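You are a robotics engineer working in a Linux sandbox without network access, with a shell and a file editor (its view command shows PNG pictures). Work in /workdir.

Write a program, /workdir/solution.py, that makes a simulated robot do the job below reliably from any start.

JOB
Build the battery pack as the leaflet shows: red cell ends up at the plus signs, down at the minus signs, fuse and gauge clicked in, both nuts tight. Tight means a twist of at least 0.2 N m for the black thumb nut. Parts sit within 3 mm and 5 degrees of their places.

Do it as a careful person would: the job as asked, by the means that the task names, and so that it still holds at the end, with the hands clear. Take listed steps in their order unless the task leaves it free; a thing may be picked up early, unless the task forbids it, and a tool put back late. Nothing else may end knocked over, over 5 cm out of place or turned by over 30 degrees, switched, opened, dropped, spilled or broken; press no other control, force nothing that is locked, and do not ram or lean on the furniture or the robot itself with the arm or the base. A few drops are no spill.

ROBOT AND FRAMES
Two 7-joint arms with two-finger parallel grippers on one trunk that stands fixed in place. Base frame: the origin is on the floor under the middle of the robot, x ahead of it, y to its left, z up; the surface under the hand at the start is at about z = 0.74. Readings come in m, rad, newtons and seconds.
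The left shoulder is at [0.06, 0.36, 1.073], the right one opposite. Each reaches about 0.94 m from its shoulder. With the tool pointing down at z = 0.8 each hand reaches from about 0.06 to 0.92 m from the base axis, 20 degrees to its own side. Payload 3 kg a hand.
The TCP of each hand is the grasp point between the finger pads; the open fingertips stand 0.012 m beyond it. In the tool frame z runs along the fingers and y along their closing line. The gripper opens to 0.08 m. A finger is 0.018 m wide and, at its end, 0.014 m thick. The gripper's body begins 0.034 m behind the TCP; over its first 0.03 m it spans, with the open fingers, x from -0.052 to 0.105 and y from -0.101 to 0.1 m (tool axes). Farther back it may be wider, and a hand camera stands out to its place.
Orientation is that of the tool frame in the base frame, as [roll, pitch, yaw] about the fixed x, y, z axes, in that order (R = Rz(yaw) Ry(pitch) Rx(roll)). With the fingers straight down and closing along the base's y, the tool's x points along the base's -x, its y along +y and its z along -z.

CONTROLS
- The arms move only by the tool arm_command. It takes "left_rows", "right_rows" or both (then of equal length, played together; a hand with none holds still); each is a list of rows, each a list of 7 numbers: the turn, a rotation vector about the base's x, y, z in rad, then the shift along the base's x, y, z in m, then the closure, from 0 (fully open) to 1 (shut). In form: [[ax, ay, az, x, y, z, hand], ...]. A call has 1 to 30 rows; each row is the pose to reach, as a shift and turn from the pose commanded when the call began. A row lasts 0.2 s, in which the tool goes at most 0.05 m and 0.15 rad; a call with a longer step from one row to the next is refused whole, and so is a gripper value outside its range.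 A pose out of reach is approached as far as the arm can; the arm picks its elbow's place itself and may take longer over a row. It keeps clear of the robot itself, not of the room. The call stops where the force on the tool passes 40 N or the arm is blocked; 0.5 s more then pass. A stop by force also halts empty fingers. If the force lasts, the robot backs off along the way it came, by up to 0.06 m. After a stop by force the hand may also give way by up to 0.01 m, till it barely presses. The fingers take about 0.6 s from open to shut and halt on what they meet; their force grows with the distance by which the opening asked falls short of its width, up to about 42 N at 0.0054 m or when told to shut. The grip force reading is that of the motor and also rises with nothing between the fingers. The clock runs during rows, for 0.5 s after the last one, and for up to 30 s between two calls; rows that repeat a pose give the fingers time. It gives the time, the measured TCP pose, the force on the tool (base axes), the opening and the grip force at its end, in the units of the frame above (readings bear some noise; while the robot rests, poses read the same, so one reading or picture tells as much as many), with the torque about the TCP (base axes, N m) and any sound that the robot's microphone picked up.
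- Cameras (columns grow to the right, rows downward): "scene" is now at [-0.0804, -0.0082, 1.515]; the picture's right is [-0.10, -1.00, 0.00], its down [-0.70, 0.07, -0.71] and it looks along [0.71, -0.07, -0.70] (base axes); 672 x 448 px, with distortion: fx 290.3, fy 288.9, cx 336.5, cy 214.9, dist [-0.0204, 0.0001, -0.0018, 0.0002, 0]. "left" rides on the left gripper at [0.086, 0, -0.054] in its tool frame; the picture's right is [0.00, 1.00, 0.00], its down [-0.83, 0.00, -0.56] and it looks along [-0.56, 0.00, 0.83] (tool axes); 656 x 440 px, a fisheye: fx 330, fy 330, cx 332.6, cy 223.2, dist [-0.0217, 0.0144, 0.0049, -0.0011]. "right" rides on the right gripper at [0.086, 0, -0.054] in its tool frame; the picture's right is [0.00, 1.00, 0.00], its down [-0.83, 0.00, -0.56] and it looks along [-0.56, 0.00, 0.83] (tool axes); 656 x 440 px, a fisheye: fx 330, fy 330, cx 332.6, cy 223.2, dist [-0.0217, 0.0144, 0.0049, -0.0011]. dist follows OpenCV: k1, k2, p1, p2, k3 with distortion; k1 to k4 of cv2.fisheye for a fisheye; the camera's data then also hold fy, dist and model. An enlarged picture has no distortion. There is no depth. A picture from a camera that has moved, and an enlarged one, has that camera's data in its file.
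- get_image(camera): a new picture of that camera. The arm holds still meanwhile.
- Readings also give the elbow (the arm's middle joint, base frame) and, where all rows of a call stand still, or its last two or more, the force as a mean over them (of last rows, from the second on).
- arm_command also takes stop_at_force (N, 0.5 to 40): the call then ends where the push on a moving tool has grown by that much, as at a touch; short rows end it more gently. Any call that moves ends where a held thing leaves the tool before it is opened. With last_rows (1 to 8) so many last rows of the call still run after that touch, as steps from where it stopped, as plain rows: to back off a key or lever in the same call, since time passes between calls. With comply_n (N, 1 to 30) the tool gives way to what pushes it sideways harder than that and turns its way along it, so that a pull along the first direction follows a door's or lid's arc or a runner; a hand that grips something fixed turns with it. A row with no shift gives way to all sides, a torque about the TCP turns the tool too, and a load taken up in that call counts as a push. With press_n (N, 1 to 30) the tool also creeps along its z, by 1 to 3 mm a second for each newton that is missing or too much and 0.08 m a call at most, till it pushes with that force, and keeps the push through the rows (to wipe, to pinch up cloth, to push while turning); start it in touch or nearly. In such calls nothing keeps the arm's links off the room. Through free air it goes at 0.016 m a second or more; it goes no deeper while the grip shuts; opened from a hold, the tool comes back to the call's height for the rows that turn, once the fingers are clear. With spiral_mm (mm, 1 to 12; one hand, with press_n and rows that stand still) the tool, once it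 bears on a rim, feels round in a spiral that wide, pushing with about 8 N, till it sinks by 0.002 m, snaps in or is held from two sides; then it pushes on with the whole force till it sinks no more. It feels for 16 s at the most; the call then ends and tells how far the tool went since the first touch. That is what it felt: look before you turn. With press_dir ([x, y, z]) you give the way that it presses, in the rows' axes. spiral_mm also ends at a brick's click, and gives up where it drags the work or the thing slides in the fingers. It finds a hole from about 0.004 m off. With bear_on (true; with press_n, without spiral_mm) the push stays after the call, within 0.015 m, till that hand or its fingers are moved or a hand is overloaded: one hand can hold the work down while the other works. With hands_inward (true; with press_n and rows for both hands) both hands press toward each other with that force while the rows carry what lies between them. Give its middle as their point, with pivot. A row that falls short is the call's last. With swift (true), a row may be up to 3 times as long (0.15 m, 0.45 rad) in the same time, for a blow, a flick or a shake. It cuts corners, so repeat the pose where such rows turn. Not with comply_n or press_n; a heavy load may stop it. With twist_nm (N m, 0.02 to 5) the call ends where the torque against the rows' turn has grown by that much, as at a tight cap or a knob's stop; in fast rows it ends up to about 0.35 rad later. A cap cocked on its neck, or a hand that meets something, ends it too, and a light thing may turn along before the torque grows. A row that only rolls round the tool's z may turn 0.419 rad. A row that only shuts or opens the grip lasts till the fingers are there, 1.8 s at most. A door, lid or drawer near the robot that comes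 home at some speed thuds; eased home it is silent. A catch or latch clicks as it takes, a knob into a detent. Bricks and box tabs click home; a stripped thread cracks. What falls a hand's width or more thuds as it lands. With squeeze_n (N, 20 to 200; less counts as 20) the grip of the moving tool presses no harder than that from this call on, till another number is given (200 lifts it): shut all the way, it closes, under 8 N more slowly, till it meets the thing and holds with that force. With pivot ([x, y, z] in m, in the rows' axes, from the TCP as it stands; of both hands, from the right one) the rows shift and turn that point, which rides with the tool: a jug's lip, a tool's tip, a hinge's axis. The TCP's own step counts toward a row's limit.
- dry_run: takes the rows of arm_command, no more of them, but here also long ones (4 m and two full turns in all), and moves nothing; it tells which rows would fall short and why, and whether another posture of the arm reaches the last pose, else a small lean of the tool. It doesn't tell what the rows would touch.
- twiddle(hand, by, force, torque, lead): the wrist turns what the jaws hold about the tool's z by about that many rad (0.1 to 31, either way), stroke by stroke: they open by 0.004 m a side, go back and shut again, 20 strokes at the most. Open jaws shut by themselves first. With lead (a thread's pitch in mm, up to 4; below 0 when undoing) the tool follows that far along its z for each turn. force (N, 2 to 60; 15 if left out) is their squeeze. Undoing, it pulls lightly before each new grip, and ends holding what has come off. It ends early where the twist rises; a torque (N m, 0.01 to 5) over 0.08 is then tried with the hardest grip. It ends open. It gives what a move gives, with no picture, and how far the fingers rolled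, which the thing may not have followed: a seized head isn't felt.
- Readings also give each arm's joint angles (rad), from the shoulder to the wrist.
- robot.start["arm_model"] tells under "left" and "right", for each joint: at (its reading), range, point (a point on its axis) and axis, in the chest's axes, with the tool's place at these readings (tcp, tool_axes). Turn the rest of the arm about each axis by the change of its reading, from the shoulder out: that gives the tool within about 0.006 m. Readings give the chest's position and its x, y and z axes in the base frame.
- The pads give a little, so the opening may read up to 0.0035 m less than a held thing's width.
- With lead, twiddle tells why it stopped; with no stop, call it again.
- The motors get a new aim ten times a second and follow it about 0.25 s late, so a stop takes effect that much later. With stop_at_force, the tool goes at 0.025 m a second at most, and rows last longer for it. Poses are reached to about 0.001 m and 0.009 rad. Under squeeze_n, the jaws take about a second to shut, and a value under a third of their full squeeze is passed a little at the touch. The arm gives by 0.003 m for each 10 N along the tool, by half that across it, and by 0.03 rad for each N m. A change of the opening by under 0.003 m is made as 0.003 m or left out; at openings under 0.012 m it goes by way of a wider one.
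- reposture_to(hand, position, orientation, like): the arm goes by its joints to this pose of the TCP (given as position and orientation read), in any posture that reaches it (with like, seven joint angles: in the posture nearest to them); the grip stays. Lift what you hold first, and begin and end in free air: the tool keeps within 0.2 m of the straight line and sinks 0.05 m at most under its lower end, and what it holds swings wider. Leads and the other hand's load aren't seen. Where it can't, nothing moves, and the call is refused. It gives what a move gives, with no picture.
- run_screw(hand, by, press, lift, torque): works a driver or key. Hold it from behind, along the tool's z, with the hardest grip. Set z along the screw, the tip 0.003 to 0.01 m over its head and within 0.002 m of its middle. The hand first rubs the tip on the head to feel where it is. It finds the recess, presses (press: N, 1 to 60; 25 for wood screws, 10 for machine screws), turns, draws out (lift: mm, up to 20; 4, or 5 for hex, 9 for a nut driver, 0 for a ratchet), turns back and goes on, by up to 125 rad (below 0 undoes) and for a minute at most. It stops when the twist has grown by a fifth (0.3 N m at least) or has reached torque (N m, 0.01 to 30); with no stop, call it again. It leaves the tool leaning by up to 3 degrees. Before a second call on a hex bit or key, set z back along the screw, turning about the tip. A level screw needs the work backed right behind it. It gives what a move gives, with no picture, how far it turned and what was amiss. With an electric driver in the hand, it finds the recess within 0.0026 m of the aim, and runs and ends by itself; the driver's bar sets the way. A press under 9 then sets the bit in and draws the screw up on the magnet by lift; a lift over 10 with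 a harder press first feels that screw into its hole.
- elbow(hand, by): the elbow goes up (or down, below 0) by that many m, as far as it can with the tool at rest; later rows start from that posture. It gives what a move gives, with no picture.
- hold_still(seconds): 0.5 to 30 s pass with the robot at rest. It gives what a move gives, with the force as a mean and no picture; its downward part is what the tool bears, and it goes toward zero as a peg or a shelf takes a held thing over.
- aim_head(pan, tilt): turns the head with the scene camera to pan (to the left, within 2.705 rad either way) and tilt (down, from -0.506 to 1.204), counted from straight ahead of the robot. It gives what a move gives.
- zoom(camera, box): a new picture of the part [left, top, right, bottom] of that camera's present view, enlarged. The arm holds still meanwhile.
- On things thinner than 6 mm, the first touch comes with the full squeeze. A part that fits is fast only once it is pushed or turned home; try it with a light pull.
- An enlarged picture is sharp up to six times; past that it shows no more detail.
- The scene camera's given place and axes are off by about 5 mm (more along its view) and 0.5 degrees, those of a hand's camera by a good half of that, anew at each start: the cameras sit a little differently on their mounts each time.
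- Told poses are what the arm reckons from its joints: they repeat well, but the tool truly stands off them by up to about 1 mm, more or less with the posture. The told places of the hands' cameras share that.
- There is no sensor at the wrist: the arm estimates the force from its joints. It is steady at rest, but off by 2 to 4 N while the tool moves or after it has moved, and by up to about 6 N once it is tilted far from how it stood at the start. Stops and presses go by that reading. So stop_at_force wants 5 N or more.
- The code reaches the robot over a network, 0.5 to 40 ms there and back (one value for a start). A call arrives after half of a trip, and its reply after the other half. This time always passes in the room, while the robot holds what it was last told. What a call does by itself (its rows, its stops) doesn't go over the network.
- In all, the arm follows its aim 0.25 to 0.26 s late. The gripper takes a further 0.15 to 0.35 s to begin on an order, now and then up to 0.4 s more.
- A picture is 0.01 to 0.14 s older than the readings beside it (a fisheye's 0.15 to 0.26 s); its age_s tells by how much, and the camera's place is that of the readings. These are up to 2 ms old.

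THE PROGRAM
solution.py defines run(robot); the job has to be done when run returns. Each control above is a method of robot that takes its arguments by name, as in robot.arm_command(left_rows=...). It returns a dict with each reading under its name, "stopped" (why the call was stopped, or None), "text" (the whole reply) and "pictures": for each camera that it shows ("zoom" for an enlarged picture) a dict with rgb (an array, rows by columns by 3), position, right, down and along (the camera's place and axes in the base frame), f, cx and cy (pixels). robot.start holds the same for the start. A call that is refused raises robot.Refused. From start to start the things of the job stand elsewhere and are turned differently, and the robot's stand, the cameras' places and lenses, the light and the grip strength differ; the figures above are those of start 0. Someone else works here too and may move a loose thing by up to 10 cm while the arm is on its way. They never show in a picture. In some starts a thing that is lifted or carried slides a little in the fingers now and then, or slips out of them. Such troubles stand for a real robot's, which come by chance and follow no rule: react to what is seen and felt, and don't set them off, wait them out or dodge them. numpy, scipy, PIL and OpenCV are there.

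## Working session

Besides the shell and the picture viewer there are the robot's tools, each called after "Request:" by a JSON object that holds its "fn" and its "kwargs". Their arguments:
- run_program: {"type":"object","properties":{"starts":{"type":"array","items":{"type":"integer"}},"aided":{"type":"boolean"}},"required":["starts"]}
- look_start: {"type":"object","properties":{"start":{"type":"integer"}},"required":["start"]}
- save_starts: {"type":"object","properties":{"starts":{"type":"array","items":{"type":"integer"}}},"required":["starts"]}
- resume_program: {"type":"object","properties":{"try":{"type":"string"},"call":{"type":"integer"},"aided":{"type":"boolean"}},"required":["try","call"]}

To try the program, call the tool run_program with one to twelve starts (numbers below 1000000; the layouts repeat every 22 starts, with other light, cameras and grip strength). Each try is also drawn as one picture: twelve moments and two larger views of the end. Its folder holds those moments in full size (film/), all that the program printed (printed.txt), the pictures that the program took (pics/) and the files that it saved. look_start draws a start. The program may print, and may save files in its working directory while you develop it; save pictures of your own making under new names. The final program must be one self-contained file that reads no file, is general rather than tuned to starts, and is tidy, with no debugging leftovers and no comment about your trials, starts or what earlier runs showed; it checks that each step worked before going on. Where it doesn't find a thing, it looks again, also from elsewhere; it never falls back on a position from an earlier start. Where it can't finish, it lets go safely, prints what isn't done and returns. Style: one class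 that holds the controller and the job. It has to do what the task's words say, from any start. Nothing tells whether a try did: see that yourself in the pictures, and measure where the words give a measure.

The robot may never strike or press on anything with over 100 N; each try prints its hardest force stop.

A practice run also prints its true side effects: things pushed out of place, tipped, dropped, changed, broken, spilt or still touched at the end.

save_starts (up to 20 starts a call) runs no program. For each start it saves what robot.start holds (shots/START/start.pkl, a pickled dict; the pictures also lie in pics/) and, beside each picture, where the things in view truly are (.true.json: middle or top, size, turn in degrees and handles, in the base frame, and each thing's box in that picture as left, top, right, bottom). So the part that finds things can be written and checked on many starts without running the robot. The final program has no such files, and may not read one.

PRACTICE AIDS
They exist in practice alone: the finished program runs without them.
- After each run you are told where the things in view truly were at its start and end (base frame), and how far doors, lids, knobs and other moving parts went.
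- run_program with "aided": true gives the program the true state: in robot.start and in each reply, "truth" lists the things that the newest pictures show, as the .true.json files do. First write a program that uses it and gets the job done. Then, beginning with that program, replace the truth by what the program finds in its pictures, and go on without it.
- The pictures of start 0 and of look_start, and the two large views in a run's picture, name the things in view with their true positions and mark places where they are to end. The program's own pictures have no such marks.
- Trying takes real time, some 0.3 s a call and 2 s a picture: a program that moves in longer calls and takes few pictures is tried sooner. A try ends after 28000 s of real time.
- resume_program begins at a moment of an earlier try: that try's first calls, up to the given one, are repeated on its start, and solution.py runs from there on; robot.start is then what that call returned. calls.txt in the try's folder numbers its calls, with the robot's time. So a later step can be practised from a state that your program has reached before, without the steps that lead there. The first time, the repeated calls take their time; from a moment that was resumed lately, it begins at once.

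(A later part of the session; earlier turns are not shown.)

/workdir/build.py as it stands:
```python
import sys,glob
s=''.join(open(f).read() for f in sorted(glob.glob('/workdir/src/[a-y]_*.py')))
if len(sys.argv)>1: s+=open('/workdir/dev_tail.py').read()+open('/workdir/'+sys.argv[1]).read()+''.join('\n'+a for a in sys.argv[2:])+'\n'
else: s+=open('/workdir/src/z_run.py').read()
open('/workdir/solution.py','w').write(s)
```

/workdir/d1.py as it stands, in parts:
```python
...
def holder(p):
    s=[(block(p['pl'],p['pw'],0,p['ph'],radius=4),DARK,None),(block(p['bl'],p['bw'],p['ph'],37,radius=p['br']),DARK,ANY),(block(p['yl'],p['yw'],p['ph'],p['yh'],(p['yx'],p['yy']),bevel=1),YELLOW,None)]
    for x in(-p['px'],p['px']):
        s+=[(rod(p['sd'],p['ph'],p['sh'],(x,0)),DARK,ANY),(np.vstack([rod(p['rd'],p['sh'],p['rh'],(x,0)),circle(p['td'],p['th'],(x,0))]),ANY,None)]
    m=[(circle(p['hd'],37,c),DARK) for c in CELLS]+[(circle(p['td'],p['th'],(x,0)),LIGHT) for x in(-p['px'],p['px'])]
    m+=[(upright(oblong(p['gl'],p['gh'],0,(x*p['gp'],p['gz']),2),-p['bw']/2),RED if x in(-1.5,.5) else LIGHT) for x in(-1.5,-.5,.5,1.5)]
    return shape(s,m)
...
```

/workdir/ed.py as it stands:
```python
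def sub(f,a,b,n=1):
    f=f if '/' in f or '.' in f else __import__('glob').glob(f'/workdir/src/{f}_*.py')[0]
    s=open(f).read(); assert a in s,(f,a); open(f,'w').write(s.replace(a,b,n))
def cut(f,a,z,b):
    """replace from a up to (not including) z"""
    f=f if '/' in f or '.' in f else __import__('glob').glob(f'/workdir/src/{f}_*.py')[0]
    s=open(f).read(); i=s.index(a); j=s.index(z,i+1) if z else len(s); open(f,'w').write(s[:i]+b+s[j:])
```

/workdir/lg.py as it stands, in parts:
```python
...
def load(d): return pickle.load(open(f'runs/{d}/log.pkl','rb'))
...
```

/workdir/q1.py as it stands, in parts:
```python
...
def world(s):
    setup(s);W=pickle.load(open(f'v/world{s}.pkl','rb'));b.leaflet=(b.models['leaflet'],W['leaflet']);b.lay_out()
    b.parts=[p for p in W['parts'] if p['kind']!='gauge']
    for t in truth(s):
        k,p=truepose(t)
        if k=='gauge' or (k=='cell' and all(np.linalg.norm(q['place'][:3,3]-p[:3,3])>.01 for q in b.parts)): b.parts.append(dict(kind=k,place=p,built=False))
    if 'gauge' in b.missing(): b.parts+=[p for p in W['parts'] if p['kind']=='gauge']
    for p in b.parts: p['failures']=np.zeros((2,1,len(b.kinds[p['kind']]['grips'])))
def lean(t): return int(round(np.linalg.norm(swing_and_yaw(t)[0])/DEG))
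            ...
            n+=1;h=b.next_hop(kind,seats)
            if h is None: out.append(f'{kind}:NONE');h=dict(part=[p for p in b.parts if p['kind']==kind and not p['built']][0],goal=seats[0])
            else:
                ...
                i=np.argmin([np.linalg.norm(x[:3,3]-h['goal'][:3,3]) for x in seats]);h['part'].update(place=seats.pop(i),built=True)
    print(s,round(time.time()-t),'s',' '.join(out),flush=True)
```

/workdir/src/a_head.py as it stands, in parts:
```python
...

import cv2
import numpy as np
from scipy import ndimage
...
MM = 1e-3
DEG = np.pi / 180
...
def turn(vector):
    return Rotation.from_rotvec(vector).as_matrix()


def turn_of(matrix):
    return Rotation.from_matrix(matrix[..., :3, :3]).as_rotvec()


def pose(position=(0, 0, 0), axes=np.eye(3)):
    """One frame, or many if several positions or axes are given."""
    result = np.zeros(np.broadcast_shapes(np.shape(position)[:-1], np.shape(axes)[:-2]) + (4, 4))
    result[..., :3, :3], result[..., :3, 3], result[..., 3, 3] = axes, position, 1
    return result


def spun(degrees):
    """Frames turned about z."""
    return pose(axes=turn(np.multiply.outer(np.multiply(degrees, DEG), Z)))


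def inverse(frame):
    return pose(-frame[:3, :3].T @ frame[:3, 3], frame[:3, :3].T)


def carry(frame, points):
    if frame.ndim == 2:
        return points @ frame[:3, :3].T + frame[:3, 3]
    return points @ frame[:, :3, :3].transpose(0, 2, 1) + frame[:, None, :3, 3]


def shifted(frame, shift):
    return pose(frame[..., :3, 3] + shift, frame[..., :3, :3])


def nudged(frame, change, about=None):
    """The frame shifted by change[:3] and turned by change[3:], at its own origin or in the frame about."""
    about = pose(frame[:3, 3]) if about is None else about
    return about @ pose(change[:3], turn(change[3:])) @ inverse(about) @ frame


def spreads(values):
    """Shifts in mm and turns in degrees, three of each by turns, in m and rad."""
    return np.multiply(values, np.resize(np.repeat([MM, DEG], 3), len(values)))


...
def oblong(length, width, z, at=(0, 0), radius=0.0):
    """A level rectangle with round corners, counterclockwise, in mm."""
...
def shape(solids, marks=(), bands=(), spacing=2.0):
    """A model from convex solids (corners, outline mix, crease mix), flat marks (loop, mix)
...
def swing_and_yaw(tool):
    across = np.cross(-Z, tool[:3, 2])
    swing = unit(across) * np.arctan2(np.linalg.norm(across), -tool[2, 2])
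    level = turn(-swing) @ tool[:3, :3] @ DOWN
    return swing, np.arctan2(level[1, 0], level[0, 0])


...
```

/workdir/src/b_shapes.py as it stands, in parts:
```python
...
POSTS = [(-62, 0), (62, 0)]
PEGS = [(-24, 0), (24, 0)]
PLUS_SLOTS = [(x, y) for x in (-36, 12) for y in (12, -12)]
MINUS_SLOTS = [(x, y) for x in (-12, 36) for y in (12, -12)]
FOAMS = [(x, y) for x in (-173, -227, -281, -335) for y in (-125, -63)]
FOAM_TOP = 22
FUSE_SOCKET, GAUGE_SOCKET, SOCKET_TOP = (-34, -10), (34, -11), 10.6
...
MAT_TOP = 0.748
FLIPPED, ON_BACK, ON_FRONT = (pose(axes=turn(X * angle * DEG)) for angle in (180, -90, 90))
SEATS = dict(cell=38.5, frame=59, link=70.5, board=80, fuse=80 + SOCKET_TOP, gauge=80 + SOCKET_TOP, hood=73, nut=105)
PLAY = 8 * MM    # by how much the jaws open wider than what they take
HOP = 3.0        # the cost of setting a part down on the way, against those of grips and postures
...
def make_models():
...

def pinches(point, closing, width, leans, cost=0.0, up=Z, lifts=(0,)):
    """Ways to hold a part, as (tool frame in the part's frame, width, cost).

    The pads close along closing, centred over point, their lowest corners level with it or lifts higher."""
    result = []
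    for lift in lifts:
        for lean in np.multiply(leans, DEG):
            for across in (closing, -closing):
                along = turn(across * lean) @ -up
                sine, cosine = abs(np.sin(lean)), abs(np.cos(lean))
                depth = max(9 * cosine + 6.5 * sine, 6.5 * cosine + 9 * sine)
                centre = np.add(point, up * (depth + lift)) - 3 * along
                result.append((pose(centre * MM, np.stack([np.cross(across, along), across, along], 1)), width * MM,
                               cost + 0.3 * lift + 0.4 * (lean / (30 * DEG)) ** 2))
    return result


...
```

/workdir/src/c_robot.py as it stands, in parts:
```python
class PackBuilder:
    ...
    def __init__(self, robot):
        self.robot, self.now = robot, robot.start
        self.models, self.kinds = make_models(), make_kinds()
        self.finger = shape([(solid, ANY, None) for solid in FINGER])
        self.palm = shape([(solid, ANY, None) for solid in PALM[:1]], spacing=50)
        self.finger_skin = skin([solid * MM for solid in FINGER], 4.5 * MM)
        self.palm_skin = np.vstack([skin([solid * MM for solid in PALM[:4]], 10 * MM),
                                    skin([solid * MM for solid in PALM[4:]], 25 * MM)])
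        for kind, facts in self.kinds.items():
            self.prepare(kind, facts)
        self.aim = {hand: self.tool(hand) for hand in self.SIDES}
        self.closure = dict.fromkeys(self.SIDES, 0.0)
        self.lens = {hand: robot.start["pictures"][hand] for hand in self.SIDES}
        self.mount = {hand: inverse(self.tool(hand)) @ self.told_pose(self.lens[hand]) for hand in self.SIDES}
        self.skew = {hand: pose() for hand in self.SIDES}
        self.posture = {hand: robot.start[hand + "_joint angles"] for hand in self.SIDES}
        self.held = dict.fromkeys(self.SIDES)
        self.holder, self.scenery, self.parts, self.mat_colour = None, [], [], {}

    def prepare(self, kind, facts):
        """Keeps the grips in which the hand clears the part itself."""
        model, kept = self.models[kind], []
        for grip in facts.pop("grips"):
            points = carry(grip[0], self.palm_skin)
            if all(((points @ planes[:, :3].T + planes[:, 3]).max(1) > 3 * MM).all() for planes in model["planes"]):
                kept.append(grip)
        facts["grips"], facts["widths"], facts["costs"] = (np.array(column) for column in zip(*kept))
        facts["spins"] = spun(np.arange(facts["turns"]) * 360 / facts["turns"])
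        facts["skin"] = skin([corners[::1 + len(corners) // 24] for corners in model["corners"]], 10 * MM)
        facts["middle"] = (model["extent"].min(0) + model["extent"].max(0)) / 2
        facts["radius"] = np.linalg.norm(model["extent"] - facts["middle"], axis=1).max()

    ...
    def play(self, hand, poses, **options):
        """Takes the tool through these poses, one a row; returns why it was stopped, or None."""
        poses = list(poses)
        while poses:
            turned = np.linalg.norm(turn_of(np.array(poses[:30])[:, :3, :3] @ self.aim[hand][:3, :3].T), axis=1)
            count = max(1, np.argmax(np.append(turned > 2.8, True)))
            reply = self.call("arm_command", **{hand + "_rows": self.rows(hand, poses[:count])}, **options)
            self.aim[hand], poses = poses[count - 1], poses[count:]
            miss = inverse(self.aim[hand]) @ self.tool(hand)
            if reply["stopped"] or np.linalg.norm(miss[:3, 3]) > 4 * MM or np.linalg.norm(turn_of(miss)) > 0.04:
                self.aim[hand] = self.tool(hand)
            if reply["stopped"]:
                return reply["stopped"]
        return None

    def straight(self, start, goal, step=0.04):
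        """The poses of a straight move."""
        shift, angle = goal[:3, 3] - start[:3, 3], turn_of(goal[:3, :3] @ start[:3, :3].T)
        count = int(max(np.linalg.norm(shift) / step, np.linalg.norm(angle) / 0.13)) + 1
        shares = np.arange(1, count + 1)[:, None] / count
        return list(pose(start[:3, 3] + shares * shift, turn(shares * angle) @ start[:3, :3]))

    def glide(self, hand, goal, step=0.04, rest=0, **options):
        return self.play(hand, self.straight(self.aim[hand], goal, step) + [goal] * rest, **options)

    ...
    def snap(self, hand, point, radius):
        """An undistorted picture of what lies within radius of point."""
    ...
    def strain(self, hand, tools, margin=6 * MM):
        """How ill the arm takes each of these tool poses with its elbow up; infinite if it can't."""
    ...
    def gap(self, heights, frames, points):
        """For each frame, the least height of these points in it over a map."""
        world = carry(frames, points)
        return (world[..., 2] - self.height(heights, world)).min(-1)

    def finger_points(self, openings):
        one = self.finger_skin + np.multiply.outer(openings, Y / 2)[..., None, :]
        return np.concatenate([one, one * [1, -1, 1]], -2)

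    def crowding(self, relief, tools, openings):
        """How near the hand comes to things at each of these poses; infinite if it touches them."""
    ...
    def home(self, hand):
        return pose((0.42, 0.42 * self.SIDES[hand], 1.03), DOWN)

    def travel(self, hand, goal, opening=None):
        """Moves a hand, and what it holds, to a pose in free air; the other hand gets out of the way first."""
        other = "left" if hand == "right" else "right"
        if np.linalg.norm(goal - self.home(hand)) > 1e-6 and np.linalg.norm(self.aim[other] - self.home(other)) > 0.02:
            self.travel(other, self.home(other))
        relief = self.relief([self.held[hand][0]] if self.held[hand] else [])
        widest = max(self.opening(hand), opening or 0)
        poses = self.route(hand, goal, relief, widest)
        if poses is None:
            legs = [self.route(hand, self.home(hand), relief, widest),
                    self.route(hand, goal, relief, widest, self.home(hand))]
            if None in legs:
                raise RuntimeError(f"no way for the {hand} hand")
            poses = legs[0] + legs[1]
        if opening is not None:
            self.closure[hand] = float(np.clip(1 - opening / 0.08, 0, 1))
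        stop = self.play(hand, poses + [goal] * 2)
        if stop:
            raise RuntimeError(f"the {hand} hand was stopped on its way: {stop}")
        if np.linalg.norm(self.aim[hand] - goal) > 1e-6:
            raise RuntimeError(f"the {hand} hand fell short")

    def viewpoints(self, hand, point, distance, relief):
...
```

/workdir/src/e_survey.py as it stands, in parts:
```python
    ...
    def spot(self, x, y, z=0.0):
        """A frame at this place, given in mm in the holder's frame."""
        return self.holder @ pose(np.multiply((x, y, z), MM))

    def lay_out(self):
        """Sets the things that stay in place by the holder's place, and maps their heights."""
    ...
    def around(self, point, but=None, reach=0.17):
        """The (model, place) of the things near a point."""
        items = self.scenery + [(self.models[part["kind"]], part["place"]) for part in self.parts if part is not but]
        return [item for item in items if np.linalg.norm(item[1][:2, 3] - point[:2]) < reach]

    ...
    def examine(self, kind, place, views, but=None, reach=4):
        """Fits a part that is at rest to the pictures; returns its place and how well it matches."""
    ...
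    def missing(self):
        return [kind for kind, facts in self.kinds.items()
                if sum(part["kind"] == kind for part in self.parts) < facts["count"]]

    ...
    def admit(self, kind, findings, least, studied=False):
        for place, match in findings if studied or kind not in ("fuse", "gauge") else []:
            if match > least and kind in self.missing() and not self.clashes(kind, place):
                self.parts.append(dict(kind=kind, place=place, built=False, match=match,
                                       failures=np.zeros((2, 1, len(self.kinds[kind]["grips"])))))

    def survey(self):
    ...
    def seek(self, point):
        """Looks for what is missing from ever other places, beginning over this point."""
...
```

```bash
cd /workdir; export OMP_NUM_THREADS=1; python - <<'EOF'
from ed import *
cut('b','def pinches(',None,'''def pinches(point, closing, width, leans, cost=0.0, up=Z, lifts=(0,), rolls=(0,), sides=(1, -1)):
    """Ways to hold a part, as (tool frame in the part's frame, width, cost).

    The pads close along closing, centred over point, their lowest corners level with it or lifts higher."""
    result = []
    for lift, lean, roll, side in product(lifts, leans, rolls, sides):
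        along = turn(side * closing * lean * DEG) @ -up
        axes = np.stack([np.cross(side * closing, along), side * closing, along], 1) @ turn(X * roll * DEG)
        pad = np.vstack([oblong(size, width + 4, z - 3) for size, z in ((13, 12), (18, 9.5))]) @ axes.T
        centre = point + up * (lift - (pad @ up).min()) - 3 * axes[:, 2]
        result.append((pose(centre * MM, axes), width * MM,
                       cost + 0.3 * lift + 0.4 * (lean / 30) ** 2 + (roll / 8) ** 2))
    return result


def snatches(corners, up, low, leans, rolls=(0,), arc=180):
    """Rough ways to hold these corners from any side, good enough to move a part to a better place."""
    result = []
    for angle in np.arange(0, arc, 15):
        closing = turn(up * angle * DEG) @ X
        across = np.cross(up, closing)
        reach = corners @ closing
        ends = [(corners[abs(reach - end) < 1.5] @ across).mean() for end in (reach.min(), reach.max())]
        point = closing * (reach.min() + reach.max()) / 2 + across * np.mean(ends) + up * low
        skew = min(abs(ends[0] - ends[1]) / np.ptp(reach), 1)
        result += pinches(point, closing, np.ptp(reach), leans, 3 * skew, up, rolls=rolls)
    return result


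def make_kinds(models):
    """For each kind of part: how many there are, its symmetry, the ways it rests, its colours and its grips."""
    leans = (0, 7, -7, 14, -14, 22, -22, 30, -30, 38, -38, 46, -46)
    steep = (0, 15, -15, 30, -30, 40, -40, 45, -45, 50, -50)
    level, dark = [pose()], (0, -0.5, -0.5)
    return dict(
        hood=dict(
            count=1, turns=1, rests=level, colours=[((0.5, 0.5, -1), 0.8, 0.4)],
            firm=[grip for x in (0, 20, -20, 38, -38, 55, -55) for grip in pinches((x, 0, 18), Y, 58, leans, abs(x) / 50)]),
        board=dict(
            count=1, turns=1, rests=level, colours=[((-0.6, 1, -0.4), 0.14, 0.25)],
            firm=pinches((0, 0, 3.5), Y, 30, leans) + pinches((0, 6, 5), X, 22, leans, 2)
            + [grip for x in (30, -30, 50, -50) for grip in pinches((x, 0, -3), Y, 50, leans, 2 + abs(x) / 50)]),
        frame=dict(
            count=1, turns=2, rests=level, colours=[((1, 0, 0), 0.3, 0.35)],
            firm=[grip for x in (0, 20, 40, 58) for grip in pinches((x, 0, 2.5), Y, 54, leans, x / 50)]
            + [grip for closing in (X, Y) for grip in pinches((24, 0, 11), closing, 7, leans, 3)]),
        cell=dict(
            count=8, turns=24, rests=[pose(), FLIPPED], stands=level, nests=[(32.5, pose()), (32.5, FLIPPED)],
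            lifts=(13, 16, 20), colours=[((-1, 1, 0), 0.12, 0.1)],
            firm=[grip for up in (Z, -Z) for lean in leans
                  for grip in pinches(up * (21 - abs(lean) / 12), Y, 18.25, [lean], up=up, sides=[1])]),
        link=dict(
            count=2, turns=4, rests=level, colours=[((1, 0, -1), 0.6, 0.35)],
            firm=pinches((0, 0, 2.7), Y, 18, leans, lifts=(0, 2), sides=[1]),
            rough=snatches(models["link"]["corners"][1] / MM, Z, 2.5, range(-36, 37, 4), (0, 8, -8, 14, -14), 90)),
        fuse=dict(
            count=1, turns=2, rests=[ON_FRONT, ON_BACK], lifts=(2.5, 4), colours=[((-1, 0, 1), 0.25, 0.25)],
            firm=pinches(10 * Z - 1.7 * Y, X, 18.6, steep, up=Y),
            rough=snatches(models["fuse"]["extent"] / MM, Y, -1.7, leans)),
        nut=dict(
            count=2, turns=12, rests=level, lifts=(5,), colours=[(dark, 0.45, 0.5)],
            firm=pinches((0, 0, 4), Y, 25.2, leans, sides=[1])),
        gauge=dict(
            count=1, turns=1, rests=[ON_FRONT], stands=[ON_FRONT, ON_BACK], nests=[(FOAM_TOP, pose())],
            colours=[(dark, 0.45, 0.45), ((0.7, 0.3, -1), 0.75, 0.03)],
            firm=[grip for up in (Y, -Y) for grip in pinches(13 * Z - 5 * up, X, 28, steep, up=up, lifts=(0, 2, 4))]
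            + pinches((0, 0, 3), Y, 13, leans),
            rough=[grip for up in (Y, -Y) for low in (-5, -1)
                   for grip in snatches(models["gauge"]["extent"] / MM, up, low, leans[:9])]))


''')
sub('a','import cv2\n','from itertools import product\n\nimport cv2\n')
sub('c','self.models, self.kinds = make_models(), make_kinds()','self.models = make_models()\n        self.kinds = make_kinds(self.models)')
cut('c','    def prepare(','        facts["spins"]','''    def prepare(self, kind, facts):
        """Keeps the grips in which the hand clears the part itself, and notes the part's measures."""
        model = self.models[kind]
        for name in facts.keys() & {"firm", "rough"}:
            frames, widths, costs = map(np.array, zip(*facts[name]))
            points = carry(frames, self.palm_skin[self.palm_skin[:, 2] > -0.06])
            clear = np.all([(points @ planes[:, :3].T + planes[:, 3]).max(2).min(1) > 3 * MM
                            for planes in model["planes"][:2]], 0)
            facts[name] = dict(frames=frames[clear], widths=widths[clear], costs=costs[clear])
''')
sub('c','''        self.posture = {hand: robot.start[hand + "_joint angles"] for hand in self.SIDES}
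''','''        self.arrivals = dict.fromkeys(self.SIDES, 1)
''')
cut('c','            miss = inverse(self.aim[hand])','    def straight','''            miss = inverse(self.aim[hand]) @ self.tool(hand)
            if reply["stopped"] or "press_n" in options or np.linalg.norm(miss[:3, 3]) > 4 * MM \\
                    or np.linalg.norm(turn_of(miss)) > 0.04:
                self.aim[hand], self.arrivals[hand] = self.tool(hand), 0 if "press_n" in options else 2
            if reply["stopped"]:
                return reply["stopped"]
        return None

    def settle(self, hand):
        """In free air the readings scatter about the commanded pose, so their mean tells where that is."""
        self.arrivals[hand] += 1
        miss = inverse(self.aim[hand]) @ self.tool(hand)
        share = 1 / self.arrivals[hand]
        self.aim[hand] = self.aim[hand] @ pose(share * miss[:3, 3], turn(share * turn_of(miss)))

''')
sub('c','''        if np.linalg.norm(self.aim[hand] - goal) > 1e-6:
            raise RuntimeError(f"the {hand} hand fell short")
''','''        if np.linalg.norm(self.tool(hand)[:3, 3] - goal[:3, 3]) > 12 * MM:
            raise RuntimeError(f"the {hand} hand fell short")
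        self.settle(hand)
''')
sub('c','np.linalg.norm(self.aim[other] - self.home(other)) > 0.02','np.linalg.norm(self.aim[other] - self.home(other)) > 0.05')
sub('e','''self.parts.append(dict(kind=kind, place=place, built=False, match=match,
                                       failures=np.zeros((2, 1, len(self.kinds[kind]["grips"])))))''','self.parts.append(dict(kind=kind, place=place, built=False, match=match, failed=[]))')
EOF
cat > src/f_plan.py <<'EOF'

    # ------------------------------------------------------------ planning hops

    def handling(self, kind, grips, places, relief, rise=0.05):
        """What it costs to hold a part at each place, and the tool's pose there, by hand, place and grip."""
        tools = places[:, None, None] @ self.kinds[kind]["spins"] @ grips["frames"][:, None]
        cost = np.full((2,) + tools.shape[:3], np.inf)
        down = tools[..., 2, 2] < -0.55
        for side, hand in enumerate(self.SIDES):
            cost[side][down] = np.maximum(*(self.strain(hand, shifted(tools[down], up * Z)) for up in (0, rise)))
        some = np.isfinite(cost).any(0)
        openings = np.broadcast_to(grips["widths"][:, None] + PLAY, some.shape)
        cost[:, some] += self.crowding(relief, tools[some], openings[some])
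        place, grip = np.indices(tools.shape[:2])
        return cost.min(-1), tools[place, grip, cost.argmin(-1)]

    def taking(self, part, grips, relief):
        """Like handling, where the part lies; what has failed before costs more."""
        cost, tools = self.handling(part["kind"], grips, part["place"][None], relief)
        for tool in part["failed"]:
            cost += 2 * np.exp(-np.linalg.norm(tools - tool, axis=(-2, -1)) / 0.3)
        return cost + grips["costs"], tools

    def stages(self, kind, relief):
        """Free places on the mat, and in its foam blocks, where a part can be set down to be taken anew."""
        facts = self.kinds[kind]
        turns = self.holder @ spun(np.arange(0, 360 / facts["turns"], 30))
        level = np.uint8(abs(relief[0] - self.holder[2, 3]) < 1.5 * MM)
        spots = carry(self.holder, np.mgrid[-360:361:10, -170:121:10, 0:1].reshape(3, -1).T * MM)
        room = self.height(cv2.distanceTransform(level, cv2.DIST_L2, 5), spots) * MM
        score = np.minimum(room, facts["radius"] + 0.04) - 0.12 * np.linalg.norm(spots[:, :2] - (0.62, 0), axis=1)
        chosen = []
        for _ in range(8):
            chosen.append(spots[score.argmax()])
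            score[np.linalg.norm(spots - chosen[-1], axis=1) < 0.06] = -1
        places = np.concatenate([
            pose(np.array(chosen)[:, None] - carry(rest, self.models[kind]["extent"])[:, 2].min() * Z,
                 (turns @ rest)[:, :3, :3]).reshape(-1, 4, 4) for rest in facts.get("stands", facts["rests"])])
        on_mat = (self.height(self.floor, carry(places, facts["skin"])) > self.holder[2, 3] - 2 * MM).all(1)
        places = places[on_mat & (self.gap(relief[14], places, facts["skin"]) > -1.5 * MM)]
        empty = [at for at in FOAMS if self.height(relief[14], self.spot(*at)[:3, 3]) < self.holder[2, 3] + 0.024]
        nests = [pose(self.spot(*at, z)[:3, 3], turned[:3, :3]) @ rest
                 for (z, rest), at, turned in product(facts.get("nests", ()), empty, turns)]
        return np.concatenate([places, np.reshape(nests, (-1, 4, 4))]), np.arange(len(places) + len(nests)) >= len(places)

    def plan(self, part, goals, penalties=0.0, aside=None):
        """The best next hop of a part on its way to one of the goals; None if there is no way.

        With aside, which tells the places that may be used, the hop ends on a stage in any case."""
        kind, facts, relief = part["kind"], self.kinds[part["kind"]], self.relief([part])
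        grips = facts["firm"]
        first, takes = self.taking(part, grips, relief)
        rough = "rough" in facts and first.min() > 2 * HOP
        ends, puts = self.handling(kind, grips, goals, relief, 0.07)
        ends += np.reshape(penalties, (-1, 1))
        purposes = ["goal"] * len(goals)
        if aside or (first + ends).min() > HOP:
            stages, nests = self.stages(kind, relief)
            stops, rests = self.handling(kind, grips, stages, relief)
            onward = np.full((len(stages), 1), np.inf)
            for _ in range(3):
                ending = np.concatenate([ends, stops + onward], 1).min(1, keepdims=True)
                onward = HOP + (stops + grips["costs"] + ending).min((0, 2))[:, None]
            if aside:
                onward = np.where(aside(stages)[:, None], np.minimum(onward, 30), np.inf)
            if rough:
                grips, onward[nests] = facts["rough"], np.inf
                first, takes = self.taking(part, grips, relief)
                stops, rests = self.handling(kind, grips, stages, relief)
            direct = not (aside or rough)
            purposes = purposes * direct + ["nest" if nest else "stage" for nest in nests]
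            ends = np.concatenate([ends] * direct + [stops + onward], 1)
            puts = np.concatenate([puts] * direct + [rests], 1)
        total = first + ends
        if not np.isfinite(total).any():
            return None
        side, place, grip = np.unravel_index(total.argmin(), total.shape)
        return dict(part=part, hand=list(self.SIDES)[side], width=grips["widths"][grip], rough=rough, cost=total.min(),
                    take=takes[side, 0, grip], put=puts[side, place, grip], purpose=purposes[place])
EOF
cat > src/g_handle.py <<'EOF'

    # ------------------------------------------------------------ taking and placing

    def lower(self, hand, goal, step=2.5 * MM, force=7):
        """Moves gently to a pose unless something is touched; returns how far above it the tool is then."""
        self.glide(hand, goal, step, stop_at_force=force)
        return self.tool(hand)[2, 3] - goal[2, 3]

    def press(self, hand, force, rows=3, **options):
        self.play(hand, [self.aim[hand]] * rows, press_n=force, press_dir=[0, 0, -1], **options)
        self.aim[hand] = shifted(self.aim[hand], -0.3 * MM * force * Z)

    def rise(self, hand, height):
        self.glide(hand, shifted(self.aim[hand], height * Z), 0.015, rest=2)
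        self.settle(hand)

    def apart(self, kind, one, other):
        """How far two places of a part are from each other, in m and degrees, its symmetry aside."""
        turned = one @ self.kinds[kind]["spins"]
        angle = np.linalg.norm(turn_of(turned[:, :3, :3] @ other[:3, :3].T), axis=1).min()
        if kind == "cell":
            angle = np.arccos(np.clip(one[:3, 2] @ other[:3, 2], -1, 1))
        return np.linalg.norm(self.middle(kind, one) - self.middle(kind, other)), angle / DEG

    def forget(self, part):
        """Strikes out a part that is not where it was thought to be, and looks for it."""
        self.parts = [other for other in self.parts if other is not part]
        self.seek(self.middle(part["kind"], part["place"]) * [1, 1, 0] + MAT_TOP * Z)

    def take(self, hop):
        """Looks at the part from just above and grips it; returns whether it is in the hand."""
        part, hand = hop["part"], hop["hand"]
        kind, opening = part["kind"], hop["width"] + PLAY
        grip = inverse(part["place"]) @ hop["take"]
        height = max(0.035, 0.014 - self.gap(self.relief()[5], hop["take"], self.finger_points(opening)))
        self.travel(hand, shifted(hop["take"], height * Z), opening)
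        view = self.snap(hand, self.middle(kind, part["place"]), self.kinds[kind]["radius"] + 0.012)
        place, match = self.examine(kind, part["place"], [view], part)
        if match < 0.4:
            self.forget(part)
            return False
        moved, turned = self.apart(kind, place, part["place"])
        part["place"] = place
        if moved > 5 * MM or turned > 6:
            return False
        tool = place @ grip
        self.glide(hand, shifted(tool, height * Z))
        feel = 1.5 * MM * (kind == "fuse")
        self.lower(hand, shifted(tool, 4 * MM * Z), 4 * MM)
        short = self.lower(hand, shifted(tool, -feel * Z), MM, 5)
        if short < 3.5 * MM + feel:
            if feel:
                self.glide(hand, shifted(self.tool(hand), 0.7 * MM * Z))
            offset = inverse(tool) @ self.tool(hand)
            self.set_jaws(hand, 0)
            if hop["width"] * (0.4 if hop["rough"] else 1) - 4.5 * MM < self.opening(hand) < hop["width"] + 2 * MM:
                self.held[hand] = (part, grip @ pose(offset[:3, 3] * [1, 0, 1], turn(turn_of(offset) * Y)))
                return True
            self.set_jaws(hand, opening)
        part["failed"].append(hop["take"])
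        self.rise(hand, height)
        return False

    def check_grip(self, hand, view, rough=False):
        """Measures how the part sits between the fingers; returns whether it is there."""
        part, grip = self.held[hand]
        model, tool = self.models[part["kind"]], view["tool"]
        others = self.around(tool[:3, 3], part)
        spread = (4, 2, 4, 10, 10, 15) if rough else (3, 1, 3, 1, 5, 1)
        best = (None, 0.0)
        for slide, pitch in product((0, 5, 10), (0, 12, -12, 25, -25)):
            if best[1] < 0.55:
                guess = nudged(tool @ inverse(grip), spreads((0, 0, slide, 0, pitch, 0)), tool)
                best = max(best, self.fit(model, guess, [view], others, spread, 3, tool), key=lambda found: found[1])
        if best[1] > 0.35:
            self.held[hand] = (part, inverse(best[0]) @ tool)
        return best[1] > 0.35

    def hover(self, hand, place, aside=0.0):
        """Takes the held part to just above all that stands round a place, and returns a picture of both."""
        part, grip = self.held[hand]
        facts, relief = self.kinds[part["kind"]], self.relief([part])
        height = max(0.0, -self.gap(relief[14], place, facts["skin"])) + 0.009
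        over = shifted(place, height * Z - aside * self.holder[:3, 1])
        self.travel(hand, over @ grip)
        if self.opening(hand) < 2 * MM:
            return None, height
        middle = (self.middle(part["kind"], over) + place[:3, 3]) / 2
        return self.snap(hand, middle, facts["radius"] + 0.02 + height / 3), height

    def drift(self, hand, view, support, near):
        """The small motion that takes a support (model, place) to where the picture shows it."""
        part, grip = self.held[hand]
        others = [item for item in self.around(near, part) if item[0] is not support[0]]
        others.append((self.models[part["kind"]], view["tool"] @ inverse(grip)))
        place, share = self.fit(*support, [view], others, (1.5, 1.5, 1, 0.2, 0.2, 0.4), 3, pose(near))
        return place @ inverse(support[1]) if share > 0.35 else pose()

    def let_go(self, hand, width):
        part, grip = self.held[hand]
        part["place"], self.held[hand] = self.tool(hand) @ inverse(grip), None
        self.set_jaws(hand, width + PLAY)

    def lose(self, hand):
        part = self.held[hand][0]
        self.let_go(hand, 0.04)
        self.forget(part)

    def put(self, hop, place, support):
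        """Lowers the held part to a place on or in its support; returns whether it got there."""
        hand, kind = hop["hand"], hop["part"]["kind"]
        big, fine = self.kinds[kind]["radius"] > 0.05, kind in ("fuse", "gauge")
        for _ in range(4):
            view, height = self.hover(hand, place, 0.055 * (big and hop["purpose"] == "goal"))
            if view is None or not self.check_grip(hand, view, hop["rough"]):
                self.lose(hand)
                return False
            true = self.drift(hand, view, support, place[:3, 3]) @ place if support else place
            if hop["rough"]:
                true = shifted(view["tool"] @ inverse(self.held[hand][1]), -height * Z)
            tool = true @ self.held[hand][1]
            self.glide(hand, shifted(tool, height * Z), 0.02, rest=1)
            self.settle(hand)
            if hop["purpose"] == "stage":
                self.lower(hand, shifted(tool, -4 * MM * Z), 1.5 * MM, 5)
                return True
            for _ in range(3):
                if self.lower(hand, tool, 1.2 * MM if fine else 2.5 * MM) < 2 * MM:
                    return True
                before = self.tool(hand)
                self.press(hand, 8, spiral_mm=3)
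                if self.tool(hand)[2, 3] < tool[2, 3] + 2 * MM:
                    return True
                if before[2, 3] - self.tool(hand)[2, 3] < 3 * MM:
                    break
                tool[:2, 3] = self.tool(hand)[:2, 3]
        return False
EOF
cat > src/i_job.py <<'EOF'

    # ------------------------------------------------------------ the job

    def steps(self):
        """The leaflet's steps as (name, kind, seats)."""
        centre = [(0, 0)]
        steps = [("cells with the red end up", "cell", PLUS_SLOTS, pose()),
                 ("cells with the red end down", "cell", MINUS_SLOTS, FLIPPED),
                 ("frame", "frame", centre, pose()), ("link plates", "link", PEGS, pose()),
                 ("board", "board", centre, pose()), ("fuse", "fuse", [FUSE_SOCKET], pose()),
                 ("gauge", "gauge", [GAUGE_SOCKET], pose()), ("hood", "hood", centre, pose()),
                 ("thumb nuts", "nut", POSTS, pose())]
        return [(name, kind, [self.spot(*at, SEATS[kind]) @ stand for at in places]) for name, kind, places, stand in steps]

    def loose(self, kind, seat):
        return [part for part in self.parts if part["kind"] == kind and not part["built"]
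                and (kind != "cell" or part["place"][2, 2] * seat[2, 2] > -0.5)]

    def vacant(self, kind, seats):
        return [seat for seat in seats if not any(
            part["built"] and part["kind"] == kind and np.linalg.norm(part["place"][:2, 3] - seat[:2, 3]) < 0.008
            for part in self.parts)]

    def next_hop(self, kind, seats):
        """The best hop that brings a loose part of this kind nearer to one of the seats."""
        lifts = np.array(self.kinds[kind].get("lifts", [0])) * MM
        goals = np.array([shifted(seat, lift * Z) for seat in seats for lift in lifts])
        hops = [self.plan(part, goals, np.tile(lifts - lifts[0], len(seats)) / 0.01) for part in self.loose(kind, seats[0])]
        return min(filter(None, hops), key=lambda hop: hop["cost"], default=None)

    def support(self, hop, place):
        """The (model, place) of what a part is put into."""
        if hop["purpose"] == "nest":
            return min(self.scenery[2:], key=lambda foam: np.linalg.norm(foam[1][:3, 3] - place[:3, 3]))
        if hop["purpose"] == "stage":
            return None
        under = dict(link="frame", fuse="board", gauge="board").get(hop["part"]["kind"])
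        return (self.models[under], self.spot(0, 0, SEATS[under])) if under else self.scenery[0]

    def perform(self, hop, seats=()):
        """Carries out a hop and looks at how the part has come to lie."""
        part, hand = hop["part"], hop["hand"]
        kind = part["kind"]
        place = hop["put"] @ inverse(hop["take"]) @ part["place"]
        if not self.take(hop) or not self.put(hop, place, self.support(hop, place)):
            if self.held[hand]:
                raise RuntimeError(f"the {kind} does not go in")
            return
        seat = min(seats, key=lambda seat: np.linalg.norm(seat[:3, 3] - place[:3, 3])) if hop["purpose"] == "goal" else None
        self.finish(hop, seat)

    def finish(self, hop, seat):
        part, hand = hop["part"], hop["hand"]
        kind = part["kind"]
        self.let_go(hand, hop["width"])
        self.rise(hand, 0.045)
        if seat is not None:
            part["place"][2, 3] = seat[2, 3]
        view = self.snap(hand, self.middle(kind, part["place"]), self.kinds[kind]["radius"] + 0.012)
        place, match = self.fit(self.models[kind], part["place"], [view], self.around(part["place"][:3, 3], part),
                                (2, 2, 4, 3, 3, 0.01 if kind == "cell" else 3))
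        if seat is not None:
            part["built"] = True
        if match > 0.35:
            part["place"] = place

    def build(self, steps):
        for name, kind, seats in steps:
            for _ in range(6 * len(seats)):
                if self.vacant(kind, seats):
                    hop = self.next_hop(kind, self.vacant(kind, seats))
                    if hop is None:
                        raise RuntimeError(f"no way to fit the {name}")
                    self.perform(hop, seats)
EOF
cat > dev_tail.py <<'EOF'


import pickle, os, time, sys, traceback
np.set_printoptions(precision=1, suppress=True, linewidth=170)
def lean_of(t): return int(round(np.linalg.norm(swing_and_yaw(t)[0]) / DEG))
class Dev(PackBuilder):
    count = 0
    KEEP = ('holder', 'skew', 'mount', 'parts', 'held', 'aim', 'closure', 'arrivals', 'leaflet', 'mat_colour', 'count', 'lens')
    def __init__(self, robot, state=None):
        self.out = open('log.txt', 'w'); self.fits = []; self.views = []; self.t0 = time.time(); self.quiet = 0
        if state:
            S = pickle.load(open(state, 'rb')); start = robot.start
            robot.start = dict(start, pictures=S['lens'])
        super().__init__(robot)
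        if state:
            self.__dict__.update(S); self.lay_out()
    def save(self, why=''):
        pickle.dump({k: getattr(self, k) for k in self.KEEP}, open(f'state{self.count}.pkl', 'wb')); self.say('STATE', self.count, why)
    def say(self, *a, loud=False):
        t = ' '.join(f'{x:.2f}' if isinstance(x, (float, np.floating)) else str(x) for x in a)
        self.out.write(f"[{self.count} {self.now['time']:.0f}s] {t}\n"); self.out.flush()
        if loud: print(t)
    def loc(self, p):
        q = inverse(self.holder) @ p
        return f"{q[:3, 3] * 1e3} tilt {np.degrees(np.arccos(min(1, abs(q[2, 2])))):.1f} yaw {np.degrees(np.arctan2(q[1, 0], q[0, 0])):.1f}"
    def call(self, control, **arguments):
        reply = super().call(control, **arguments)
        self.count += 1
        extra = {k: v for k, v in reply.items() if k not in ('text', 'pictures', 'truth', 'time', 'stopped') and not k.startswith(('left_', 'right_', 'chest', 'head')) and v}
        if reply.get('stopped') and 'stop_at_force' not in arguments or extra: self.say('  reply:', str(reply.get('stopped'))[:150], str(extra)[:300])
        self.last = reply
        return reply
    def view_of(self, hand, picture):
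        v = super().view_of(hand, picture); v['number'] = self.count + 0; v['age'] = picture.get('age_s', 0); v['width'] = self.opening(hand)
        self.views.append({k: x for k, x in v.items() if k not in ('log', 'screens')})
        return v
    def fit(self, model, place, views, others=(), *a, **k):
        r = super().fit(model, place, views, others, *a, **k)
        if not self.quiet:
            name = lambda m: next((n for n, x in self.models.items() if x is m), None)
            self.fits.append(dict(view=[v['number'] for v in views], kind=name(model), start=place, place=r[0], share=r[1], others=[(name(m), p) for m, p in others if name(m)]))
            d = r[0] @ inverse(place)
            self.say('    fit', name(model), 'v', *[v['number'] for v in views], r[1], 'moved', (r[0][:3, 3] - place[:3, 3]) * 1e3, turn_of(d) / DEG)
        return r
    def hush(name):
        def f(self, *a, **k):
            self.quiet += 1
            try: return getattr(PackBuilder, name)(self, *a, **k)
            finally: self.quiet -= 1
        return f
    scan, calibrate, find_leaflet, find_holder = map(hush, ('scan', 'calibrate', 'find_leaflet', 'find_holder'))
    def study(self, kind, place, *a):
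        r = super().study(kind, place, *a); self.say('  study', kind, self.loc(r[0]), r[1]); return r
    def forget(self, part):
        self.say('FORGET', part['kind'], self.loc(part['place']), loud=True); super().forget(part)
        self.say('  now', self.parts[-1]['kind'], self.loc(self.parts[-1]['place']), 'missing', self.missing(), loud=True)
    def lower(self, hand, goal, *a, **k):
        r = super().lower(hand, goal, *a, **k)
        self.say('  lower', 'STOP' if self.last['stopped'] else '', 'short', r * 1e3, 'xy', (self.tool(hand) - goal)[:2, 3] * 1e3, 'F', np.array(self.now[hand + '_ft_force'])); return r
    def press(self, hand, force, *a, **k):
        t = self.tool(hand); r = super().press(hand, force, *a, **k)
        self.say('  press', force, k, 'moved', (self.tool(hand) - t)[:3, 3] * 1e3, 'F', np.array(self.now[hand + '_ft_force'])); return r
    def set_jaws(self, hand, o):
        super().set_jaws(hand, o); self.say('  jaws', o * 1e3, '->', self.opening(hand) * 1e3)
    def perform(self, hop, *a):
        self.save()
        self.say('HOP', hop['part']['kind'], hop['hand'], hop['purpose'], 'rough' * int(hop['rough']), 'cost', hop['cost'], 'lean', lean_of(hop['take']), lean_of(hop['put']), 'from', self.loc(hop['part']['place']), 'real', int(time.time() - self.t0))
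        r = super().perform(hop, *a)
        self.say('  ended', self.loc(hop['part']['place']), 'built' * hop['part']['built']); return r
    def dump(self):
        keep = {k: v for k, v in self.__dict__.items() if k in ('holder', 'skew', 'mount', 'parts', 'views', 'fits', 'held')}
        pickle.dump(keep, open('dump.pkl', 'wb'))
EOF
cat > t2.py <<'EOF'
def run(robot):
    b=Dev(robot)
    try:
        b.survey(); b.say('holder',b.holder[:3,3]*1e3,'missing',b.missing())
        b.build(b.steps()[:5])
    except Exception: traceback.print_exc()
    b.save('end'); b.dump(); b.say('real',time.time()-b.t0,loud=True)
EOF
python - <<'EOF'
from ed import *
sub('q1.py',"    for p in b.parts: p['failures']=np.zeros((2,1,len(b.kinds[p['kind']]['grips'])))","    for p in b.parts: p['failed']=[]")
cut('q1.py',"            if h is None:","    print(s,",'''            if h is None: out.append(f'{kind}:NONE');h=dict(part=b.loose(kind,seats[0])[0],purpose='goal',put=seats[0])
            else:
                out.append(f"{kind[:2]}{h['hand'][0].upper()}{lean(h['take'])}/{lean(h['put'])}{'~'*int(h['rough'])}{'' if h['purpose']=='goal' else '>'+h['purpose'][0]}({h['cost']:.1f})")
                g=inverse(h['part']['place'])@h['take'];h['part']['place']=h['put']@inverse(g)
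            if h['purpose']=='goal':
                i=np.argmin([np.linalg.norm(x[:3,3]-h['part']['place'][:3,3]) for x in seats]);h['part'].update(place=seats.pop(i),built=True)
''')
sub('q1.py',"' '.join(out)","' '.join(out[8:])")
EOF
(python q1.py 0 1 2 3 4 > /tmp/a.txt 2>&1 &  python q1.py 5 6 7 8 9 10 > /tmp/b.txt 2>&1; wait); cat /tmp/a.txt /tmp/b.txt; python build.py t2.py
```

```text
0 22 s frL14/14(0.1) liR14/14(1.2) liL28/28~>s(4.4) liL0/0(0.1) boR19/22(1.1) fuR0/0>s(6.0) fuR50/40(3.0) gaR45/45>n(5.0) gaL22/22(0.6) hoR7/7(0.8) nuR0/0(0.0) nuR14/14(0.1)
1 31 s frL14/14(0.1) liR0/0(0.1) link:NONE boR14/14(0.4) fuse:NONE gaR22/22~>s(7.8) gaL45/45>n(4.4) gaL14/14(0.1) hoR14/14(0.1) nuR0/0(0.0) nuR14/14(0.1)
2 11 s frL24/22(5.1) liL0/0(0.0) liL0/0(0.0) boR0/0(0.0) fuR7/7~>s(6.4) fuL50/40(3.2) gaR45/45>n(6.4) gaR7/7(0.3) hoR1/0(0.0) nuR0/0(0.0) nuR7/7(0.0)
3 13 s frL7/7(0.0) liL0/0(0.0) liL0/0(0.0) boR5/0(0.2) fuR0/0~>s(6.2) fuL50/40(3.1) gaR0/0>s(7.5) gaL45/45>n(4.5) gaL0/0(0.0) hoR0/0(0.0) nuR0/0(0.0) nuR0/0(0.0)
4 20 s ceR7/7(0.5) frL22/22>s(6.8) frR14/14(0.6) liR14/14(0.9) link:NONE boR19/22(0.5) fuR0/0>s(5.5) fuL40/50(2.4) gaR45/45>n(5.1) gaR7/7(0.0) hoR30/30>s(5.0) hoR14/14(1.6) nuR7/7(0.0) nuR14/14(0.1)
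5 22 s frL14/14>s(3.4) frR7/7(0.0) liR0/0(0.0) link:NONE boR6/0(0.1) fuR15/15>s(7.7) fuL50/40(3.1) gaR0/0>s(8.2) gaR45/45>n(4.6) gaR7/7(0.3) hoR0/0(0.0) nuR0/0(0.0) nuR22/22(0.2)
6 11 s frL22/22(4.5) liR0/0(0.0) liR14/14(0.4) boR10/0(0.2) fuR15/15>s(6.4) fuL50/40(3.1) gaR15/15>s(7.8) gaR45/45>n(4.6) gaR7/7(0.3) hoR0/0(0.0) nuR0/0(0.0) nuR7/7(0.0)
7 10 s frL7/7(0.0) liR7/7(0.1) liR0/0(0.5) boR0/0(2.0) fuR15/15>s(5.9) fuL45/45(2.7) gaR45/45>n(4.8) gaR7/7(0.3) hoR0/0(0.0) nuR0/0(0.0) nuR0/0(0.0)
8 14 s frL7/7(0.0) liL0/0(0.0) liL0/0(0.0) boR4/0(0.3) fuR7/7~>s(5.6) fuL40/50(2.4) gaR30/30>s(9.5) gaR45/45>n(4.7) gaR7/7(0.3) hoR0/0(0.0) nuR0/0(0.0) nuR22/22(1.1)
9 15 s frL7/7(0.1) liL0/0(0.0) liL14/14(0.6) boR0/0(0.0) fuR30/30>s(7.2) fuR40/50(2.9) gaR22/22~>s(7.9) gaL45/45>n(4.5) gaL0/0(0.0) hoR7/7(0.3) nuR0/0(0.0) nuR7/7(0.0)
10 10 s frL7/7(0.0) liL0/0(0.0) liR30/30(1.8) boL14/14(0.1) fuR15/15>s(7.0) fuR50/40(2.9) gaR15/15>s(8.9) gaL45/45>n(4.6) gaL0/0(0.0) hoR14/14>s(3.5) hoL7/7(0.0) nuR7/7(0.0) nuR22/22(0.2)
```

Request:
{"fn": "run_program", "kwargs": {"starts": [8,10]}}

```text
start 8: the program ran to its end; ended at 403 s after 210 calls; force stops 0; side effects: none; picture: runs/009_start8/film.png
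truly, at the start (base frame, m): pack cell middle [0.488, 0.271, 0.78], turned 107.0 degrees; pack cell middle [0.55, 0.231, 0.78], turned -90.0 degrees; pack cell middle [0.55, 0.177, 0.78], turned -90.0 degrees; pack cell middle [0.566, 0.097, 0.78], turned 4.0 degrees; pack cell middle [0.612, 0.285, 0.78], turned -90.0 degrees; pack cell middle [0.612, 0.231, 0.78], turned -90.0 degrees; pack cell middle [0.637, 0.164, 0.78], turned 173.0 degrees; pack cell middle [0.612, 0.123, 0.78], turned -90.0 degrees; cell frame middle [0.708, 0.204, 0.758], turned -90.0 degrees; link plate middle [0.585, 0.033, 0.753], turned -42.0 degrees; link plate middle [0.756, 0.071, 0.753], turned -91.0 degrees; protection board middle [0.532, -0.405, 0.758], turned 68.0 degrees; pack hood middle [0.728, -0.285, 0.764], turned -90.0 degrees; pack fuse middle [0.65, -0.25, 0.751], turned 49.0 degrees; gauge module middle [0.702, -0.393, 0.754], turned 70.0 degrees; black thumb nut middle [0.627, -0.329, 0.756], turned 28.0 degrees
truly, at the end (base frame, m): pack cell middle [0.663, -0.014, 0.786], turned 92.0 degrees; pack cell middle [0.687, -0.085, 0.786], turned -104.0 degrees; pack cell middle [0.663, -0.038, 0.786], turned -105.0 degrees; pack cell middle [0.687, -0.062, 0.786], turned -11.0 degrees; pack cell middle [0.663, -0.086, 0.786], turned -60.0 degrees; pack cell middle [0.687, -0.014, 0.786], turned -135.0 degrees; pack cell middle [0.663, -0.062, 0.786], turned 159.0 degrees; pack cell middle [0.687, -0.038, 0.786], turned -105.0 degrees; cell frame middle [0.675, -0.05, 0.818], turned 90.0 degrees; link plate middle [0.675, -0.026, 0.824], turned 90.0 degrees; link plate middle [0.675, -0.074, 0.824], turned -90.0 degrees; protection board middle [0.675, -0.049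, 0.836], turned -90.0 degrees; pack hood middle [0.728, -0.285, 0.764], turned -90.0 degrees; pack fuse middle [0.65, -0.25, 0.751], turned 49.0 degrees; gauge module middle [0.702, -0.393, 0.754], turned 70.0 degrees; black thumb nut middle [0.627, -0.329, 0.756], turned 28.0 degrees
real 444.93

start 10: the program ran to its end; ended at 162 s after 81 calls; force stops 0; side effects: none; picture: runs/009_start10/film.png
truly, at the start (base frame, m): pack cell middle [0.617, 0.419, 0.78], turned 73.0 degrees; pack cell middle [0.65, 0.331, 0.78], turned -90.0 degrees; pack cell middle [0.65, 0.277, 0.78], turned -90.0 degrees; pack cell middle [0.658, 0.15, 0.78], turned -128.0 degrees; pack cell middle [0.712, 0.385, 0.78], turned -90.0 degrees; pack cell middle [0.712, 0.331, 0.78], turned -90.0 degrees; pack cell middle [0.739, 0.287, 0.78], turned -152.0 degrees; pack cell middle [0.712, 0.223, 0.78], turned -90.0 degrees; cell frame middle [0.806, 0.326, 0.758], turned 95.0 degrees; link plate middle [0.689, 0.048, 0.753], turned -142.0 degrees; link plate middle [0.6, 0.027, 0.753], turned 171.0 degrees; protection board middle [0.655, -0.185, 0.763], turned -90.0 degrees; pack hood middle [0.862, -0.261, 0.764], turned 66.0 degrees; pack fuse middle [0.822, -0.123, 0.751], turned 8.0 degrees; gauge module middle [0.743, -0.348, 0.75], turned 119.0 degrees; black thumb nut middle [0.738, -0.246, 0.756], turned -90.0 degrees
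truly, at the end (base frame, m): pack cell middle [0.617, 0.419, 0.78], turned 73.0 degrees; pack cell middle [0.65, 0.331, 0.78], turned -90.0 degrees; pack cell middle [0.65, 0.277, 0.78], turned -90.0 degrees; pack cell middle [0.655, 0.146, 0.781], turned -125.0 degrees; pack cell middle [0.712, 0.385, 0.78], turned -90.0 degrees; pack cell middle [0.763, 0.038, 0.786], turned -119.0 degrees; pack cell middle [0.787, 0.038, 0.786], turned 178.0 degrees; pack cell middle [0.712, 0.223, 0.78], turned -90.0 degrees; cell frame middle [0.806, 0.326, 0.758], turned 95.0 degrees; link plate middle [0.689, 0.048, 0.753], turned -142.0 degrees; link plate middle [0.6, 0.027, 0.753], turned 171.0 degrees; protection board middle [0.655, -0.185, 0.763], turned -90.0 degrees; pack hood middle [0.862, -0.261, 0.764], turned 66.0 degrees; pack fuse middle [0.822, -0.123, 0.751], turned 8.0 degrees; gauge module middle [0.743, -0.348, 0.75], turned 119.0 degrees; black thumb nut middle [0.738, -0.246, 0.756], turned -90.0 degrees
Traceback (most recent call last):
  File "solution.py", line 1379, in run
    b.build(b.steps()[:5])
    ~~~~~~~^^^^^^^^^^^^^^^
  File "solution.py", line 1302, in build
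    self.perform(hop, seats)
    ~~~~~~~~~~~~^^^^^^^^^^^^
  File "solution.py", line 1370, in perform
    r = super().perform(hop, *a)
  File "solution.py", line 1273, in perform
    if not self.take(hop) or not self.put(hop, place, self.support(hop, place)):
                                 ~~~~~~~~^^^^^^^^^^^^^^^^^^^^^^^^^^^^^^^^^^^^^^
  File "solution.py", line 1205, in put
    view, height = self.hover(hand, place, 0.055 * (big and hop["purpose"] == "goal"))
                   ~~~~~~~~~~^^^^^^^^^^^^^^^^^^^^^^^^^^^^^^^^^^^^^^^^^^^^^^^^^^^^^^^^^
  File "solution.py", line 1176, in hover
    self.travel(hand, over @ grip)
    ~~~~~~~~~~~^^^^^^^^^^^^^^^^^^^
  File "solution.py", line 591, in travel
    raise RuntimeError(f"the {hand} hand was stopped on its way: {stop}")
RuntimeError: the left hand was stopped on its way: stopped in row 5 (left hand): the held thing left the tool; the commanded pose is now the measured one
real 228.44
```

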